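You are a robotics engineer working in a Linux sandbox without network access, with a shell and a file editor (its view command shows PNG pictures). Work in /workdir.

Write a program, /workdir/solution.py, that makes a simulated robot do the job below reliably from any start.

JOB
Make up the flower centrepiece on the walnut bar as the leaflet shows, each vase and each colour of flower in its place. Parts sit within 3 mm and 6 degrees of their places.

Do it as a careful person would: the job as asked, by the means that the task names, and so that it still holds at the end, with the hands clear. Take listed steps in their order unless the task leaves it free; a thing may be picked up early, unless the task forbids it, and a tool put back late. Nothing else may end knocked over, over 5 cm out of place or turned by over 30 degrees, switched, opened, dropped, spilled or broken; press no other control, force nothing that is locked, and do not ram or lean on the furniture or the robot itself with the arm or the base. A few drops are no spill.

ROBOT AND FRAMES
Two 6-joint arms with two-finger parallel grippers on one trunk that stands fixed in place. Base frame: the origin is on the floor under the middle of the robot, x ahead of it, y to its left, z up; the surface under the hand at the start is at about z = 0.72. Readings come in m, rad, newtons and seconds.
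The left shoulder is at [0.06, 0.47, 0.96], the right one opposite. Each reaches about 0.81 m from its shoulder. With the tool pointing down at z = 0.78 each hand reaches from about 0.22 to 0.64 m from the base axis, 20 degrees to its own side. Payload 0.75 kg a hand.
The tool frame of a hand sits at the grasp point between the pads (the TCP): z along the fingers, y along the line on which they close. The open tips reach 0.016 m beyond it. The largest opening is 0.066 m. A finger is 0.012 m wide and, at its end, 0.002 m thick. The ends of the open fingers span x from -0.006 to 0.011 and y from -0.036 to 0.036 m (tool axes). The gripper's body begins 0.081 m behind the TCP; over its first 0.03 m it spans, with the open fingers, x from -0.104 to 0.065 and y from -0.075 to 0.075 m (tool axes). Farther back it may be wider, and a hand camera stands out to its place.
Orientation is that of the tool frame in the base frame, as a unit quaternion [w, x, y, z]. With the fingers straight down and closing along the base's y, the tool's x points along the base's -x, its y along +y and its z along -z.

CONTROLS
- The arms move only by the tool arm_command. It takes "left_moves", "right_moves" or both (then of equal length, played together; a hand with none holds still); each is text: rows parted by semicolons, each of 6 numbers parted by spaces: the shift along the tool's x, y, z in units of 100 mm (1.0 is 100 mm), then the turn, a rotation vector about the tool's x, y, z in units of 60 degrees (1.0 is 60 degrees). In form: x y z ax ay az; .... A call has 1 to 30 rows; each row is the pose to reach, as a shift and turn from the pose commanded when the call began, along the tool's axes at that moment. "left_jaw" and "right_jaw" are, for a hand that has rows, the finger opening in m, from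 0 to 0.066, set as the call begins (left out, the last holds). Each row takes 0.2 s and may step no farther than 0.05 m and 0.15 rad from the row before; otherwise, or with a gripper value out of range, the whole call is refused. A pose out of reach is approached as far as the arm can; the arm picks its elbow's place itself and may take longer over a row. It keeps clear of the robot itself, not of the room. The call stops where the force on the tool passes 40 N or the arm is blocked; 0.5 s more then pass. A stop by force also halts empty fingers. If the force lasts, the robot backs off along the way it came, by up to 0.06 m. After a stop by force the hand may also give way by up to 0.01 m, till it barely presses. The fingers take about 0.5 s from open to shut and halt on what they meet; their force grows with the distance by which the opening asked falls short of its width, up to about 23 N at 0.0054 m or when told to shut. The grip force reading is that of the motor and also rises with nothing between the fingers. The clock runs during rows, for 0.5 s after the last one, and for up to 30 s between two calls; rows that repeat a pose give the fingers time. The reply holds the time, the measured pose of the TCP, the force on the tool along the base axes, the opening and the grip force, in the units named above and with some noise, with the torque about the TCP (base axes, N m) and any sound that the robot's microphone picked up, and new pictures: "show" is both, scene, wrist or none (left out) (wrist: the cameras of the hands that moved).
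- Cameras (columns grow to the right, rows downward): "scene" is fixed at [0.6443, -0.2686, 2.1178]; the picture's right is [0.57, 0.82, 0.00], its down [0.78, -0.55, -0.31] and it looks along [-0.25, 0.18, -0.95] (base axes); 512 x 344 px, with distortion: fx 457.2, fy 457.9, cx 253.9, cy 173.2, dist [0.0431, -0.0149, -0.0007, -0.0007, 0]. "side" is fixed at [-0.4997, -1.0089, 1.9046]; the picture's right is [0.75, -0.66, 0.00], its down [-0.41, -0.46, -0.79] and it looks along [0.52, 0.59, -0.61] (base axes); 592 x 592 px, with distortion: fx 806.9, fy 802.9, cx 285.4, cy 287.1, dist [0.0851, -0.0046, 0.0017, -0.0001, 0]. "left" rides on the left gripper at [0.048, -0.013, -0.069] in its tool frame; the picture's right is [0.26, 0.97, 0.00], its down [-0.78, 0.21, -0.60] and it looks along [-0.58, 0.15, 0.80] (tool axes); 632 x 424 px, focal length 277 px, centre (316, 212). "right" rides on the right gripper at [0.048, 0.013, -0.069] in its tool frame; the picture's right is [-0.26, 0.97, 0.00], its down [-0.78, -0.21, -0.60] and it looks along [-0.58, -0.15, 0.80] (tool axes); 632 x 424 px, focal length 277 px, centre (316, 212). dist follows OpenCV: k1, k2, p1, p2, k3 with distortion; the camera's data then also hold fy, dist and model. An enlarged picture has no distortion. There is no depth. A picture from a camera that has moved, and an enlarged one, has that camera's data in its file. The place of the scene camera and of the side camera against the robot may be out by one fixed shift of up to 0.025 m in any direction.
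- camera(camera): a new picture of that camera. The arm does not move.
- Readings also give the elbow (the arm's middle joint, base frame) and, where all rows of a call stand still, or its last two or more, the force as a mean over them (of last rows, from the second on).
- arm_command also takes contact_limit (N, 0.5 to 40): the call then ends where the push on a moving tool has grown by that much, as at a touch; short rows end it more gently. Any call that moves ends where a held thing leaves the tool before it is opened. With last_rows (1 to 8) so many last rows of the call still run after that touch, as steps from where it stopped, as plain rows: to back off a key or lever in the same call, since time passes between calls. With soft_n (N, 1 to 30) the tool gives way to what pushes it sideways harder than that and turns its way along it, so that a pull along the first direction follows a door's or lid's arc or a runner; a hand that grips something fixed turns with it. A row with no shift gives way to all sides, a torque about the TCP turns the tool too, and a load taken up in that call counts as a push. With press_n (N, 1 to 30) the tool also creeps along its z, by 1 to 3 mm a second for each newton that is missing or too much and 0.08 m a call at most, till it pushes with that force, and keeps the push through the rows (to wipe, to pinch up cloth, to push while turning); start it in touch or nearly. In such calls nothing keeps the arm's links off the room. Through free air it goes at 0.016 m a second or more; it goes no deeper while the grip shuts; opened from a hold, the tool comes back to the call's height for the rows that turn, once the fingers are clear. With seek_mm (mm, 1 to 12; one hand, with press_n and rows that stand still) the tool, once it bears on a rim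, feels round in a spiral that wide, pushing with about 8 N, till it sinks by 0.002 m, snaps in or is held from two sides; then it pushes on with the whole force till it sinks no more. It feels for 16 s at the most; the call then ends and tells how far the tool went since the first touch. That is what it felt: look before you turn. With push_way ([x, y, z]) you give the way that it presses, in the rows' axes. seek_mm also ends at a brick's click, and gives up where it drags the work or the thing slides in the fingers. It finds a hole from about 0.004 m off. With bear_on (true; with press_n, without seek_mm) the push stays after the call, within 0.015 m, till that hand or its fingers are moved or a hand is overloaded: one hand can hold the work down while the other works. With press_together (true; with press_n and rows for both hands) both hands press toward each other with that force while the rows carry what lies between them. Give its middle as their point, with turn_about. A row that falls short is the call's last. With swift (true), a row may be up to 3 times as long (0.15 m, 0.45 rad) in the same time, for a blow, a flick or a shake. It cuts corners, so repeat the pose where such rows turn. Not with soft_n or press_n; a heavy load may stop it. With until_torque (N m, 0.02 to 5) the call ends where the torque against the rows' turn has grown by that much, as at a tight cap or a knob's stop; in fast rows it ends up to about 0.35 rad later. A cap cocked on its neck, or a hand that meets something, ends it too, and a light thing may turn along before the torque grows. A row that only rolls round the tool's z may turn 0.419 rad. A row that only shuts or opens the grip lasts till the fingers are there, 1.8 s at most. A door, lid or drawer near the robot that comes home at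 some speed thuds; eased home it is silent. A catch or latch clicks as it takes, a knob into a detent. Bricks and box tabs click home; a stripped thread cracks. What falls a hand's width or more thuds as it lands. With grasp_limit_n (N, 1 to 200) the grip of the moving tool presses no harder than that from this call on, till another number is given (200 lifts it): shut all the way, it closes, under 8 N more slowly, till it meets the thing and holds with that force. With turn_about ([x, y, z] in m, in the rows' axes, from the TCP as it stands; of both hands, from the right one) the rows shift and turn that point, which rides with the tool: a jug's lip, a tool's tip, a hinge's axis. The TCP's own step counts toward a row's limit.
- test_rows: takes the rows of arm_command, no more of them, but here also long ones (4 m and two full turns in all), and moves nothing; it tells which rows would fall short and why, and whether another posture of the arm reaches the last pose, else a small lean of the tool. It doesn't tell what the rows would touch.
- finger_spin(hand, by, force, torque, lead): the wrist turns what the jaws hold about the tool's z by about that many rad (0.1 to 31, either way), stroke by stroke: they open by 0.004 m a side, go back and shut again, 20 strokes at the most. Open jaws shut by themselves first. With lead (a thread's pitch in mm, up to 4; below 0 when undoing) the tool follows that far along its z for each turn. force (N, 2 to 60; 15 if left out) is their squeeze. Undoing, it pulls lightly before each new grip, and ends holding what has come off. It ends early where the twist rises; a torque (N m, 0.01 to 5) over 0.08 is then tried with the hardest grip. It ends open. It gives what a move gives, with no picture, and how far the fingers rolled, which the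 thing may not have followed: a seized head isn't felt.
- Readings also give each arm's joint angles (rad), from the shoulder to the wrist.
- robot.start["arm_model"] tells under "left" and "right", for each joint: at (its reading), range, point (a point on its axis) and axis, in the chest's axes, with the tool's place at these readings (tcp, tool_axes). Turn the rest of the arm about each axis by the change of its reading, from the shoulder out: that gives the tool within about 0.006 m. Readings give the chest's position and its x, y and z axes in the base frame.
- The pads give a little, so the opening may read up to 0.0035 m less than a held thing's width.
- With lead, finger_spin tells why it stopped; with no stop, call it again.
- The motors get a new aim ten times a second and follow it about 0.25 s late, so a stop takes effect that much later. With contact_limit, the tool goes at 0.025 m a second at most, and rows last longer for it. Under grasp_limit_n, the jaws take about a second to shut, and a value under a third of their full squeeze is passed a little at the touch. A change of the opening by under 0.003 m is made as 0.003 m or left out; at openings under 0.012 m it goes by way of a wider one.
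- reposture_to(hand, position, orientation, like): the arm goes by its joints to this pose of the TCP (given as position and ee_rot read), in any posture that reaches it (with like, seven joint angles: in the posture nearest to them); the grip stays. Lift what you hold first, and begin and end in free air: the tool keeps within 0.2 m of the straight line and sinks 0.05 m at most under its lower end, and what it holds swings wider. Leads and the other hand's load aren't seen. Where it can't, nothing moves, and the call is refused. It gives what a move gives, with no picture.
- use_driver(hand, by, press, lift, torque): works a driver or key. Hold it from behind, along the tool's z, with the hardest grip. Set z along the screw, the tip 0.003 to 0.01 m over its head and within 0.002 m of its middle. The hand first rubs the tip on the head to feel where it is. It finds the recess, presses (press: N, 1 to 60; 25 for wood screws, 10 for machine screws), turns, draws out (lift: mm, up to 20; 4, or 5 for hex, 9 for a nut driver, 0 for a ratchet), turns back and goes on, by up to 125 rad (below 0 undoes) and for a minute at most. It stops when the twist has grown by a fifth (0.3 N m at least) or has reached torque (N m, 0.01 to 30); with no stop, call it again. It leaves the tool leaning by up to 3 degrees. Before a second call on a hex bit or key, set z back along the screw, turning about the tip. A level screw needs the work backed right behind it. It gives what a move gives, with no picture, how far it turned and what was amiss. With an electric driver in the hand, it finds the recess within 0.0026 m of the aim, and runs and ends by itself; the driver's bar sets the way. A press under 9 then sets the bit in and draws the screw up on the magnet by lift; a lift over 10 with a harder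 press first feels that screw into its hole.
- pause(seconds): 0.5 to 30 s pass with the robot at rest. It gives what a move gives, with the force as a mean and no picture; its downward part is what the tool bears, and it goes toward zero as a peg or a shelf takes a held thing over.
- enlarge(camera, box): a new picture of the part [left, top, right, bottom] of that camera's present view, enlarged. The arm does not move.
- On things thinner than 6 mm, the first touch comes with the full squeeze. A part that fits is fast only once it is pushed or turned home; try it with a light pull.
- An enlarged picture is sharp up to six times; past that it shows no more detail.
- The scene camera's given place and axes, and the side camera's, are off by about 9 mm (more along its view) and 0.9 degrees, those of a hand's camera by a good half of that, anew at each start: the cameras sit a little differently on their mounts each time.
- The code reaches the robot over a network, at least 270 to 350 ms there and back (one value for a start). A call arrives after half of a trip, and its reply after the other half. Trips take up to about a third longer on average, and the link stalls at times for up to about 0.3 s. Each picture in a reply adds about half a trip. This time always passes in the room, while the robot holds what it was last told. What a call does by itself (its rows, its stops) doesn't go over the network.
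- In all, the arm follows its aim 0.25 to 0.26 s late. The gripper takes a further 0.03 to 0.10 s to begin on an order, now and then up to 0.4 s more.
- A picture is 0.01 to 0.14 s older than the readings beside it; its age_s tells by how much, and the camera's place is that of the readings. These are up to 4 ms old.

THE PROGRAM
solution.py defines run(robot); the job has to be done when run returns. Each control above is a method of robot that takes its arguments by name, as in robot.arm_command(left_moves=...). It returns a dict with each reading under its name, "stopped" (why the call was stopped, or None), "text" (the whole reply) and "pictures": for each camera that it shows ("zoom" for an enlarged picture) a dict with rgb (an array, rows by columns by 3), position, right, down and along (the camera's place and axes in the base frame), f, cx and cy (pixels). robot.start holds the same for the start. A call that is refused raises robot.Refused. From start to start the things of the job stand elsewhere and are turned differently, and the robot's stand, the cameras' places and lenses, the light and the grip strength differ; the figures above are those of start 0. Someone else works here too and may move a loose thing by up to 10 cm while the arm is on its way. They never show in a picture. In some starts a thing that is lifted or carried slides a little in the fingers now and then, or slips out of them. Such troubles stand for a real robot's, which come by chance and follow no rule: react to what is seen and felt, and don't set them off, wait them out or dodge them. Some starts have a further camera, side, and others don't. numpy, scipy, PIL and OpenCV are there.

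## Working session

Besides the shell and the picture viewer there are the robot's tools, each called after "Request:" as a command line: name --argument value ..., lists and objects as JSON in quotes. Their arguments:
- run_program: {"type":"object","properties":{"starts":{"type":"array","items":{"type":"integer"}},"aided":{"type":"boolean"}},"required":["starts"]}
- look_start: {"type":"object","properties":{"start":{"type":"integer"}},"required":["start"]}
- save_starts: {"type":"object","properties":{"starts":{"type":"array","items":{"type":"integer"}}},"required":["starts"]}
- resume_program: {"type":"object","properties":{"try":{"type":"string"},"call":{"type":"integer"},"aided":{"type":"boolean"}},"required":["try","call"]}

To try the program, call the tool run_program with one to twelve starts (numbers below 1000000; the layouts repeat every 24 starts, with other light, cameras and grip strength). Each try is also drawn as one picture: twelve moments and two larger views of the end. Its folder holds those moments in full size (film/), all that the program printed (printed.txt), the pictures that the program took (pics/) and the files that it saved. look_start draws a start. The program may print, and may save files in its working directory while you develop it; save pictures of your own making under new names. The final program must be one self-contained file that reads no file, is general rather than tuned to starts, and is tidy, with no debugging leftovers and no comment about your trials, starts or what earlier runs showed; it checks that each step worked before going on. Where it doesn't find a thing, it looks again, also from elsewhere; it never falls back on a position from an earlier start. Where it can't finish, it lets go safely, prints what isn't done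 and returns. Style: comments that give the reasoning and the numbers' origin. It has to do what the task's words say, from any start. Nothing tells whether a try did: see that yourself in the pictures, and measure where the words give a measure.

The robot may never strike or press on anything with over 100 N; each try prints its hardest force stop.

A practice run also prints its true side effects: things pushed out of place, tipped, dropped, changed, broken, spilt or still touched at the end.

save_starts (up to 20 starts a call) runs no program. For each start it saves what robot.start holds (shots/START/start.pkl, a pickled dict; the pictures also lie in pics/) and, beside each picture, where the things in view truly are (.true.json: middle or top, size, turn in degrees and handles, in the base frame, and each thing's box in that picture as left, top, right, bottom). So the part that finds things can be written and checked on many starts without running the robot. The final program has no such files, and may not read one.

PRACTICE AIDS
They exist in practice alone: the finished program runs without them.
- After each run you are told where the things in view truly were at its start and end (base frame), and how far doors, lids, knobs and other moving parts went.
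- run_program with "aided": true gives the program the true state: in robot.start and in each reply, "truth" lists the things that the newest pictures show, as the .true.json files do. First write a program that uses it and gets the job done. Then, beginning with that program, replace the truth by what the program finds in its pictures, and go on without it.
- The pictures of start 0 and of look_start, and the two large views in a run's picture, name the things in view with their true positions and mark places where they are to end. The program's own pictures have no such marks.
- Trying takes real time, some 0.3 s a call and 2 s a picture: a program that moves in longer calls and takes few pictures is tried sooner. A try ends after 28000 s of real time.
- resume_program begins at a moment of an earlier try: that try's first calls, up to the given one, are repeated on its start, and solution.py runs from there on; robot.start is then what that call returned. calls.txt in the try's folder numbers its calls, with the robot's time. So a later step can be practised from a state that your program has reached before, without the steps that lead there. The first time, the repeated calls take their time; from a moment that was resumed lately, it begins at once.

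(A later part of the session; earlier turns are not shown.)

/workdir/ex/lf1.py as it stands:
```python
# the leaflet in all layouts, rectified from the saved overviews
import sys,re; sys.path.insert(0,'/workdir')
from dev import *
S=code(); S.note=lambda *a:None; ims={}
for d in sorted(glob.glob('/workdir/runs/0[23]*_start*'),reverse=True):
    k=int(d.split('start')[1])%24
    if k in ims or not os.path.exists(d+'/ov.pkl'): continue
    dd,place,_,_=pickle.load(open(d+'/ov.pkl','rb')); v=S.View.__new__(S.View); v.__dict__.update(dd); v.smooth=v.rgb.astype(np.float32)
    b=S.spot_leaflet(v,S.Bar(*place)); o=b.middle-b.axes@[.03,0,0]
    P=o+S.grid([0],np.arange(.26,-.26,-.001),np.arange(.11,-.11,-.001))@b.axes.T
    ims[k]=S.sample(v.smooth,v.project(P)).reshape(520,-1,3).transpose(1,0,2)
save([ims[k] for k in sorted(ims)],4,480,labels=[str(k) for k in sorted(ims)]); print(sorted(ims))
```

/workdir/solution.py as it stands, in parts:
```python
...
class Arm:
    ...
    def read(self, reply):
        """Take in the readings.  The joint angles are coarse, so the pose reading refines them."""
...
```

View /workdir/v/m.png

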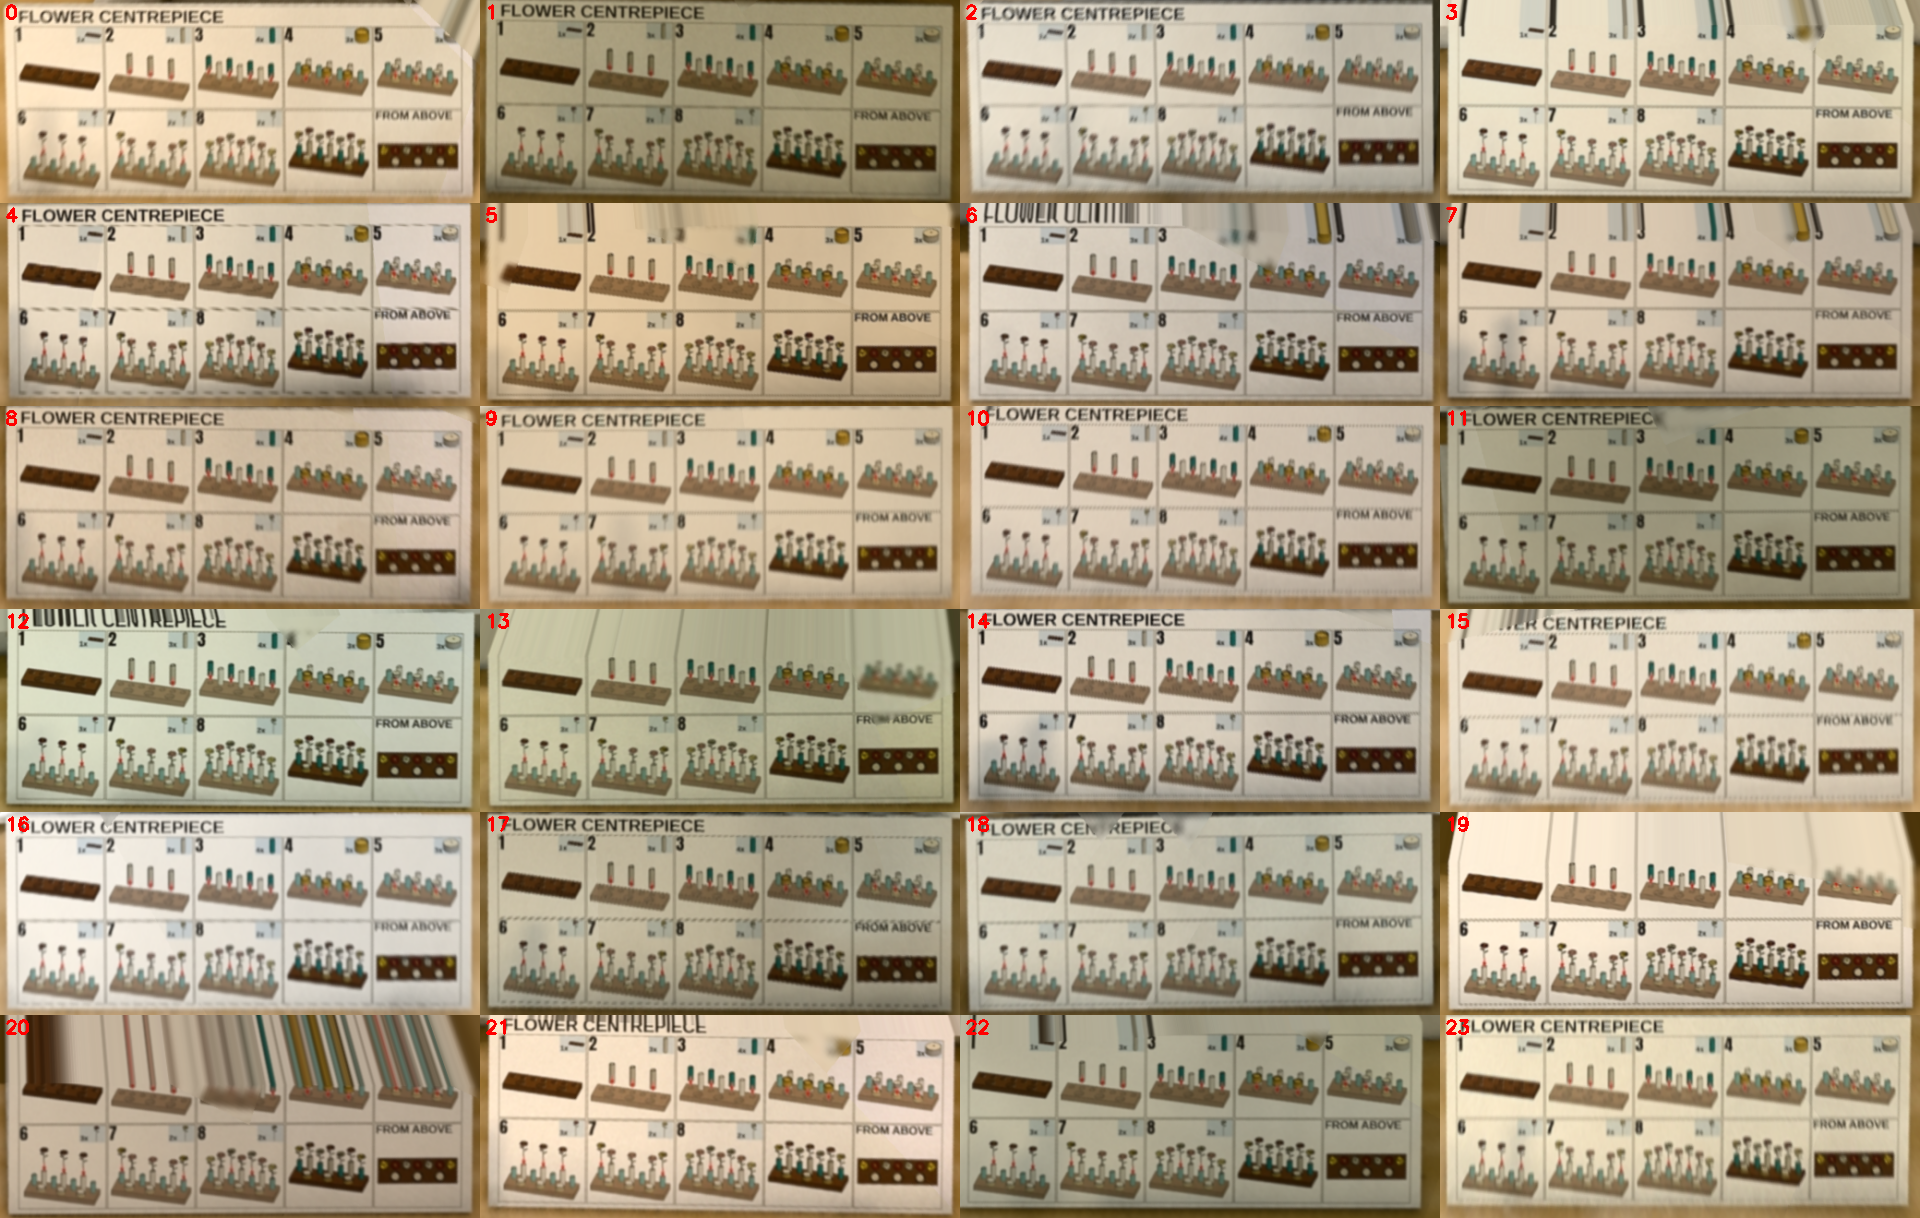

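```bash
cd /workdir; cat src/a_head.py src/f_calib.py; python3 build.py final; awk 'length>120' solution.py | wc -l; awk 'length>110' solution.py | wc -l; awk 'length>100' solution.py | wc -l; python3 -m pyflakes solution.py 2>&1 | head
```

```text
"""Make up the flower centrepiece on the walnut bar.

The leaflet's steps, in order: three tall vases, four short vases, three candle cups, three
tealights, then the red, the yellow and the white flowers.

The sockets leave half a millimetre of play, far less than the error of the arms' readings, so
the program first calibrates both arms and all cameras on the bar, whose shape is known.  Parts
are found by the scene camera, measured again by the hand that takes them, and watched from the
side by the other hand while they go in.  All lengths are in metres, all angles in radians.
"""
import collections
import copy
import itertools

import cv2
import numpy as np
from scipy.linalg import block_diag
from scipy.spatial.transform import Rotation

UP = np.array([0.0, 0.0, 1.0])
TABLE = 0.72  # the calibration ties the world frame to the table top at this height


class Setback(Exception):
    """A step did not work out; the job looks at the table again and makes a new plan."""


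class Replan(Exception):
    """What has just been measured is not as the plan assumed."""


def unit(v):
    return v / np.maximum(np.linalg.norm(v, axis=-1, keepdims=True), 1e-12)


def norm(v):
    return np.linalg.norm(v, axis=-1)


def turn(axis, angle):
    """Rotation matrices about coordinate axis 0, 1 or 2, for one angle or an array of them."""
    angle = np.asarray(angle, float)
    i, j = (axis + 1) % 3, (axis + 2) % 3
    m = np.zeros(angle.shape + (3, 3))
    m[..., axis, axis] = 1
    m[..., i, i] = m[..., j, j] = np.cos(angle)
    m[..., j, i] = np.sin(angle)
    m[..., i, j] = -m[..., j, i]
    return m


def from_rotvec(v):
    return cv2.Rodrigues(np.asarray(v, float))[0]


def to_rotvec(m):
    return Rotation.from_matrix(m).as_rotvec()


def frame_about(axis):
    """A right-handed frame whose z is the given axis; the identity for an upright one."""
    swing = np.cross(UP, axis)
    if norm(swing) < 1e-9:
        return np.eye(3) if axis[2] > 0 else turn(0, np.pi)
    return from_rotvec(unit(swing) * np.arctan2(norm(swing), axis[2]))


def angle_between(a, b):
    return np.arccos(np.clip(np.sum(unit(a) * unit(b), -1), -1, 1))


def tool_axes(heading, pitch):
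    """Fingers down, then raised by pitch toward the heading; the hand's camera is underneath."""
    return turn(2, heading) @ turn(1, np.pi - np.asarray(pitch))


def bearing_of(v):
    return np.arctan2(v[..., 1], v[..., 0])


def grid(*axes):
    """All combinations of the given values, one to a row."""
    return np.stack(np.meshgrid(*axes, indexing="ij"), -1).reshape(-1, len(axes))


def ring(count):
    a = (np.arange(count) + 0.3) * 2 * np.pi / count
    return np.stack([np.cos(a), np.sin(a), 0 * a], 1)


def sphere(count):
    """Directions spread evenly along a spiral."""
    rises, turns = np.linspace(1, -1, count), 2.39996 * np.arange(count)
    return np.stack([np.cos(turns), np.sin(turns), 0 * turns], 1) * np.sqrt(1 - rises[:, None] ** 2) + np.outer(rises, UP)


# -------------------------------------------------------------------------------- calibration

CAMERA_IN_TOOL = np.array([0.048, 0, -0.069])
FREE_CAMERA = firm([0.03] * 3 + [0.1] * 3)  # a prior that leaves a camera's pose to the picture


def camera_ahead(arm, q):
    """Where the hand's camera would be in these postures, and which way it would look."""
    tcp, axes = arm.pose(q)
    return tcp + axes @ (CAMERA_IN_TOOL - [0, 0.013 * arm.out, 0]), axes @ unit(np.array([-0.58, 0.15 * arm.out, 0.80]))


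def calibration_postures(arm, bar, count):
    """Postures high over everything from which the bar is in full view, as unlike as possible.

    The first looks straight at the bar with the fingers down, which is the easiest to recognise.
    """
    chance = np.random.default_rng(0)
    tcp = bar.top + chance.uniform([-0.36, -0.3, 0.185], [0.0, 0.3, 0.30], (6000, 3))
    bearing = bearing_of(bar.top - tcp)
    axes = tool_axes(bearing + chance.uniform(-1.3, 1.3, 6000), chance.uniform(-0.45, 0.65, 6000))
    q = arm.solve(tcp, axes @ turn(0, chance.uniform(-0.4, 0.4, 6000)))
    eye, ahead = camera_ahead(arm, q)
    off_centre = angle_between(bar.top - eye, ahead)
    # The fingers cover the far half of the picture, so the bar has to lie on the near side.
    near_side = np.einsum("ni,nij->nj", unit(bar.top - eye), arm.pose(q)[1])[:, 0] > -0.5
    good = (arm.room(q) > 0.1) & (off_centre < 0.55) & near_side & (norm(bar.top - eye) < 0.42)
    good &= (abs(q[:, 3]) < 1.3) & (abs(q[:, 5]) < 2.0) & (arm.pose(q)[0][:, 1] * arm.out > -0.15)
    q, ease = q[good], (off_centre + angle_between(axes[..., 2], -UP) + 2 * norm(bar.top - eye))[good]
    chosen = [q[ease.argmin()]]
    while len(chosen) < count:
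        chosen.append(q[np.min([norm((q - c) * [3, 2, 1.5, 1, 1.5, 0.7]) for c in chosen], 0).argmax()])
    route = chosen[:1]
    rest = chosen[1:]
    while rest:
        route.append(rest.pop(int(np.argmin([norm(c - route[-1]) for c in rest]))))
    return route


class Calibration:
    """Both arms' calibrations (15 numbers each) and the bar's place (3), fitted to pictures of the bar."""

    def __init__(self, arms, bar):
        self.arms, self.first_guess = arms, bar
        self.x, self.sights = np.zeros(33), []

    @property
    def bar(self):
        return self.first_guess.moved(self.x[30:])

    def add(self, view, hidden=None):
        """Match the bar with the camera's pose left free, and keep the picture if that works."""
        bar, mask = self.bar, finger_mask(view, 14)
        covered = mask.astype(np.float32)
        for search in (False, True):
            start = view.nudged(first_aim(view, bar, mask)) if search else view
            sight = Sight(lambda x: (start.nudged(x), bar), range(6),
                          hidden or (lambda points: sample(covered, start.project(points)) > 0))
            x, _ = fit([sight], FREE_CAMERA, (8, 6, 4, 3, 2, 2))
            agreed, shown = sight.agreement(x)
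            note("lock", view.arm.side, search, agreed, shown, x)  #DBG
            if agreed > max(120, 0.68 * shown):
                own = 15 * self.arms.index(view.arm) + np.arange(15)
                sight.model = lambda x: (view.at(*view.placed(x[own])), self.first_guess.moved(x[30:]))
                sight.unknowns = list(own) + [30, 31, 32]
                self.sights.append(sight)
                self.adjust((0, 0))
                return True
        return False

    def adjust(self, reaches):
        prior = firm(np.r_[CALIBRATION_SPREAD, CALIBRATION_SPREAD, 0.02, 0.02, 0.03])
        self.x, _ = fit(self.sights, prior, reaches, self.x)
        for i, arm in enumerate(self.arms):
            arm.calibration = self.x[15 * i:15 * i + 15]

    def settle(self):
        """Match all pictures anew; returns the bar's true place."""
        self.adjust((0, 2, 2))
        agreed, shown = np.sum([sight.agreement(self.x) for sight in self.sights], 0)
        note("calibrated", agreed, shown, np.median(abs(np.concatenate([s.misses(self.x) for s in self.sights]))), (1000 * self.x).round())  #DBG
        if agreed < 0.6 * shown:
            raise Setback("the pictures of the bar do not agree")
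        return self.bar

    def from_above(self):
        """Show the bar to each hand from postures that are safe while nothing else is known."""
        for arm in self.arms:
            kept = 0
            for q in calibration_postures(arm, self.bar, 9):
                arm.follow(arm.swing(arm.q, q, count=int(abs(q - arm.q).max() / 0.15) + 3))
                kept += self.add(arm.look())
            arm.follow(arm.swing(arm.q, arm.parked()))
            if kept < 6:
                raise Setback("too few pictures of the bar to calibrate on")
        return self.settle()
2572 lines
27
83
217
python3.13: No module named pyflakes
```

```bash
cd /workdir && cat > ex/lint.py <<'E'
import ast,collections,re
s=open('/workdir/solution.py').read(); t=ast.parse(s)
loads=collections.Counter()
for n in ast.walk(t):
    if isinstance(n,ast.Name) and isinstance(n.ctx,ast.Load): loads[n.id]+=1
    if isinstance(n,ast.Attribute) and isinstance(n.ctx,ast.Load): loads[n.attr]+=1
for n in ast.walk(t):
    if isinstance(n,(ast.FunctionDef,ast.ClassDef)) and not loads[n.name] and not n.name.startswith('__'): print('unused def',n.name,n.lineno)
    if isinstance(n,ast.Attribute) and isinstance(n.ctx,ast.Store) and not loads[n.attr]: print('unused attr',n.attr,n.lineno)
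    if isinstance(n,ast.FunctionDef):
        L={m.id for m in ast.walk(n) if isinstance(m,ast.Name) and isinstance(m.ctx,ast.Load)}
        for m in ast.walk(n):
            if isinstance(m,ast.Name) and isinstance(m.ctx,ast.Store) and m.id not in L and m.id!='_': print('unused local',n.name,m.id,m.lineno)
        for a in n.args.args:
            if a.arg not in L: print('unused arg',n.name,a.arg,n.lineno)
for n in t.body:
    if isinstance(n,ast.Assign):
        for m in ast.walk(n):
            if isinstance(m,ast.Name) and isinstance(m.ctx,ast.Store) and not loads[m.id]: print('unused const',m.id)
import builtins
stores={n.id for n in ast.walk(t) if isinstance(n,ast.Name) and isinstance(n.ctx,ast.Store)}|{n.name for n in ast.walk(t) if isinstance(n,(ast.FunctionDef,ast.ClassDef,ast.ExceptHandler))}|{n.arg for n in ast.walk(t) if isinstance(n,ast.arg)}|{(n.asname or n.name) for n in ast.walk(t) if isinstance(n,ast.alias)}|set(dir(builtins))
print('undefined',{n.id for n in ast.walk(t) if isinstance(n,ast.Name)}-stores)
print('no docstring:',[n.name for n in ast.walk(t) if isinstance(n,(ast.FunctionDef,ast.ClassDef)) and not ast.get_docstring(n) and n.end_lineno-n.lineno>7 and n.name!='__init__'])
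print('long',[(i+1,len(l)) for i,l in enumerate(s.splitlines()) if len(l)>120])
print('blank runs',[i+1 for i,l in enumerate(s.splitlines()[:-2]) if not l and not s.splitlines()[i+1] and s.splitlines()[i+2].startswith(' ')])
E
python3 ex/lint.py; grep -n "" src/*.py | grep -v "#DBG$" | awk -F: '{l=$0; sub(/^[^:]*:[^:]*:/,"",l); if (length(l)>120) print $1":"$2": "l}'
```

```text
unused arg swing self 349
unused local watch score 1545
unused local ranking row 1570
unused local ranking row 1572
unused local insert attempt 1927
undefined set()
no docstring: ['Bar', 'Box', 'SceneCamera', 'Worker', 'Job', 'run', 'match', 'outline', 'outline', 'distance', 'close_on', 'prepare', 'fill', 'work']
long [(94, 122), (801, 125), (809, 126), (810, 125), (819, 122), (1223, 124), (1258, 124), (1264, 122), (1291, 122), (1297, 127), (1537, 127), (1568, 125), (1612, 124), (1746, 137), (1769, 127), (1770, 130), (1773, 136), (1775, 128), (1853, 127), (1938, 123), (1950, 124), (2048, 132), (2257, 124), (2462, 121), (2510, 124), (2542, 126), (2552, 123)]
blank runs []
src/a_head.py:94:     return np.stack([np.cos(turns), np.sin(turns), 0 * turns], 1) * np.sqrt(1 - rises[:, None] ** 2) + np.outer(rises, UP)
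src/e_parts.py:96:             pieces.append((self.foot + self.radius * out + heights[:, None] * self.axis, self.axis, out, int(flower), shown))
src/e_parts.py:104:                 pieces.append((self.foot + CALYX_APEX * self.axis + heights * along, along, out, 1, shown & (abs(cos) < 0.6)))
src/e_parts.py:105:             for height, radius, flat, count in ((self.radius, self.radius, 1.0, 12), (HEART_HEIGHT, HEART_RADIUS, 0.68, 44)):
src/e_parts.py:114:                 pieces.append((self.foot + height * self.axis + radius * out @ squash, along, out, int(flat == 1), shown))
src/g_survey.py:210:     patches = cv2.morphologyEx(cv2.morphologyEx(patches, cv2.MORPH_CLOSE, np.ones((7, 7))), cv2.MORPH_OPEN, np.ones((5, 5)))
src/g_survey.py:245:         np.add.at(kernel, tuple(np.round(127 + np.arange(-126, 127)[:, None] * turn(2, yaw)[:2, 1]).astype(int).T), 1 / 253)
src/g_survey.py:251:             best = (score.max(), Box([xs[row], ys[column], TABLE] + axes @ [0.03, 0, 0.1025], axes, [0.03, 0.258, 0.105]))
src/h_plan.py:26:           "tealight": [(0.0142, 0.038, 0.010, (0,)), (0.0156, 0.038, 0.010, (15,)), (0.0166, 0.038, 0.010, (30, 40, 50))],
src/h_plan.py:32: FIRST_GRIPS = {"tall": [(0.025, 0.026, 0.008), (0.050, 0.026, 0.008)], "short": [(0.012, 0.026, 0.008), (0.030, 0.026, 0.008)],
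src/i_table.py:118:                  - 0.04 * abs(q - arm.q).max(1) - 2 * outside + 0.07 * min(self.setbacks, 3) * self.chance.normal(size=len(q)))
src/i_table.py:150:             directions = edge_directions(view, max(1.0, max(0.0006, 0.9 * coarse - 0.001) * view.scale(groups[0][0].middle)))
src/i_table.py:196:             view.firmness = np.linalg.inv(np.linalg.inv(information[np.ix_(own, own)]) + np.diag([2e-4 ** 2] * 3 + [0] * 3))
src/j_skills.py:125:         for axis, floor in itertools.product([UP, -UP, *unit(ring(120 if flower else 72) + flower * LYING_RISE * UP)], (TABLE, BAR_TOP)):
src/j_skills.py:149:         for poses, shifts in ((self.level_poses(thick, above, point), level_shifts(0.016 if flower else 0.009) * step / 0.001),
src/j_skills.py:150:                               (self.resting_poses(thick, above, point), (grid(near, near, [0]) + sinks[:, None]).reshape(-1, 3))):
src/j_skills.py:153:                 if len(starts) < count and all(norm(found.foot - other.foot) + norm(found.top - other.top) > 0.018 for other in starts):
src/j_skills.py:155:         fits = [self.measure(self.search_tips(telling[:-1], start, part.height / 2, 0.1, grid(fine, fine, fine)), views, spread)
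src/j_skills.py:237:             return self.measure(self.search_tips(views, start, arm.grasp.height, most, 2 * level_shifts(0.001)), views, spread)
src/j_skills.py:329:                 if part.kind == "tealight":  # it lies down by itself, but a fingertip under the rim would wedge in the cup
src/j_skills.py:343:                 most_off, most_tilt, least_tip = (0.0045, 0.17, 0.0015) if part.kind == "tealight" else (0.0025, 0.1, -0.01)
src/j_skills.py:450:                         self.watch(arm, np.vstack([around(part) for part in here]), self.bar.ahead - stance[0] * arm.out, stance[1])
src/k_job.py:186:                 arm.glide(tcp + (pull + lead) * way + aside + 0.005 * UP, turn(2, -0.1 * arm.out) @ axes, 0.003, free=False)
src/k_job.py:395:         return [(kind, colour, index) for kind, colour, places in STEPS for index in places if (kind, index) not in done]
src/k_job.py:446:         self.inspect([part for part in self.parts if not part.mouth and part.seated and part not in self.unsure], most_tilt)
src/k_job.py:480:         unrest = abs(rise - LYING_RISE) if part.kind == "flower" else np.minimum(abs(rise) + 0.1, np.arccos(rise.clip(-1, 1)))
src/k_job.py:490:             if min(clearance(arm, q, grasp.release, solids).min(), nearest(solids, tcp + load @ axes.T).min() - 0.006) > 0:
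```

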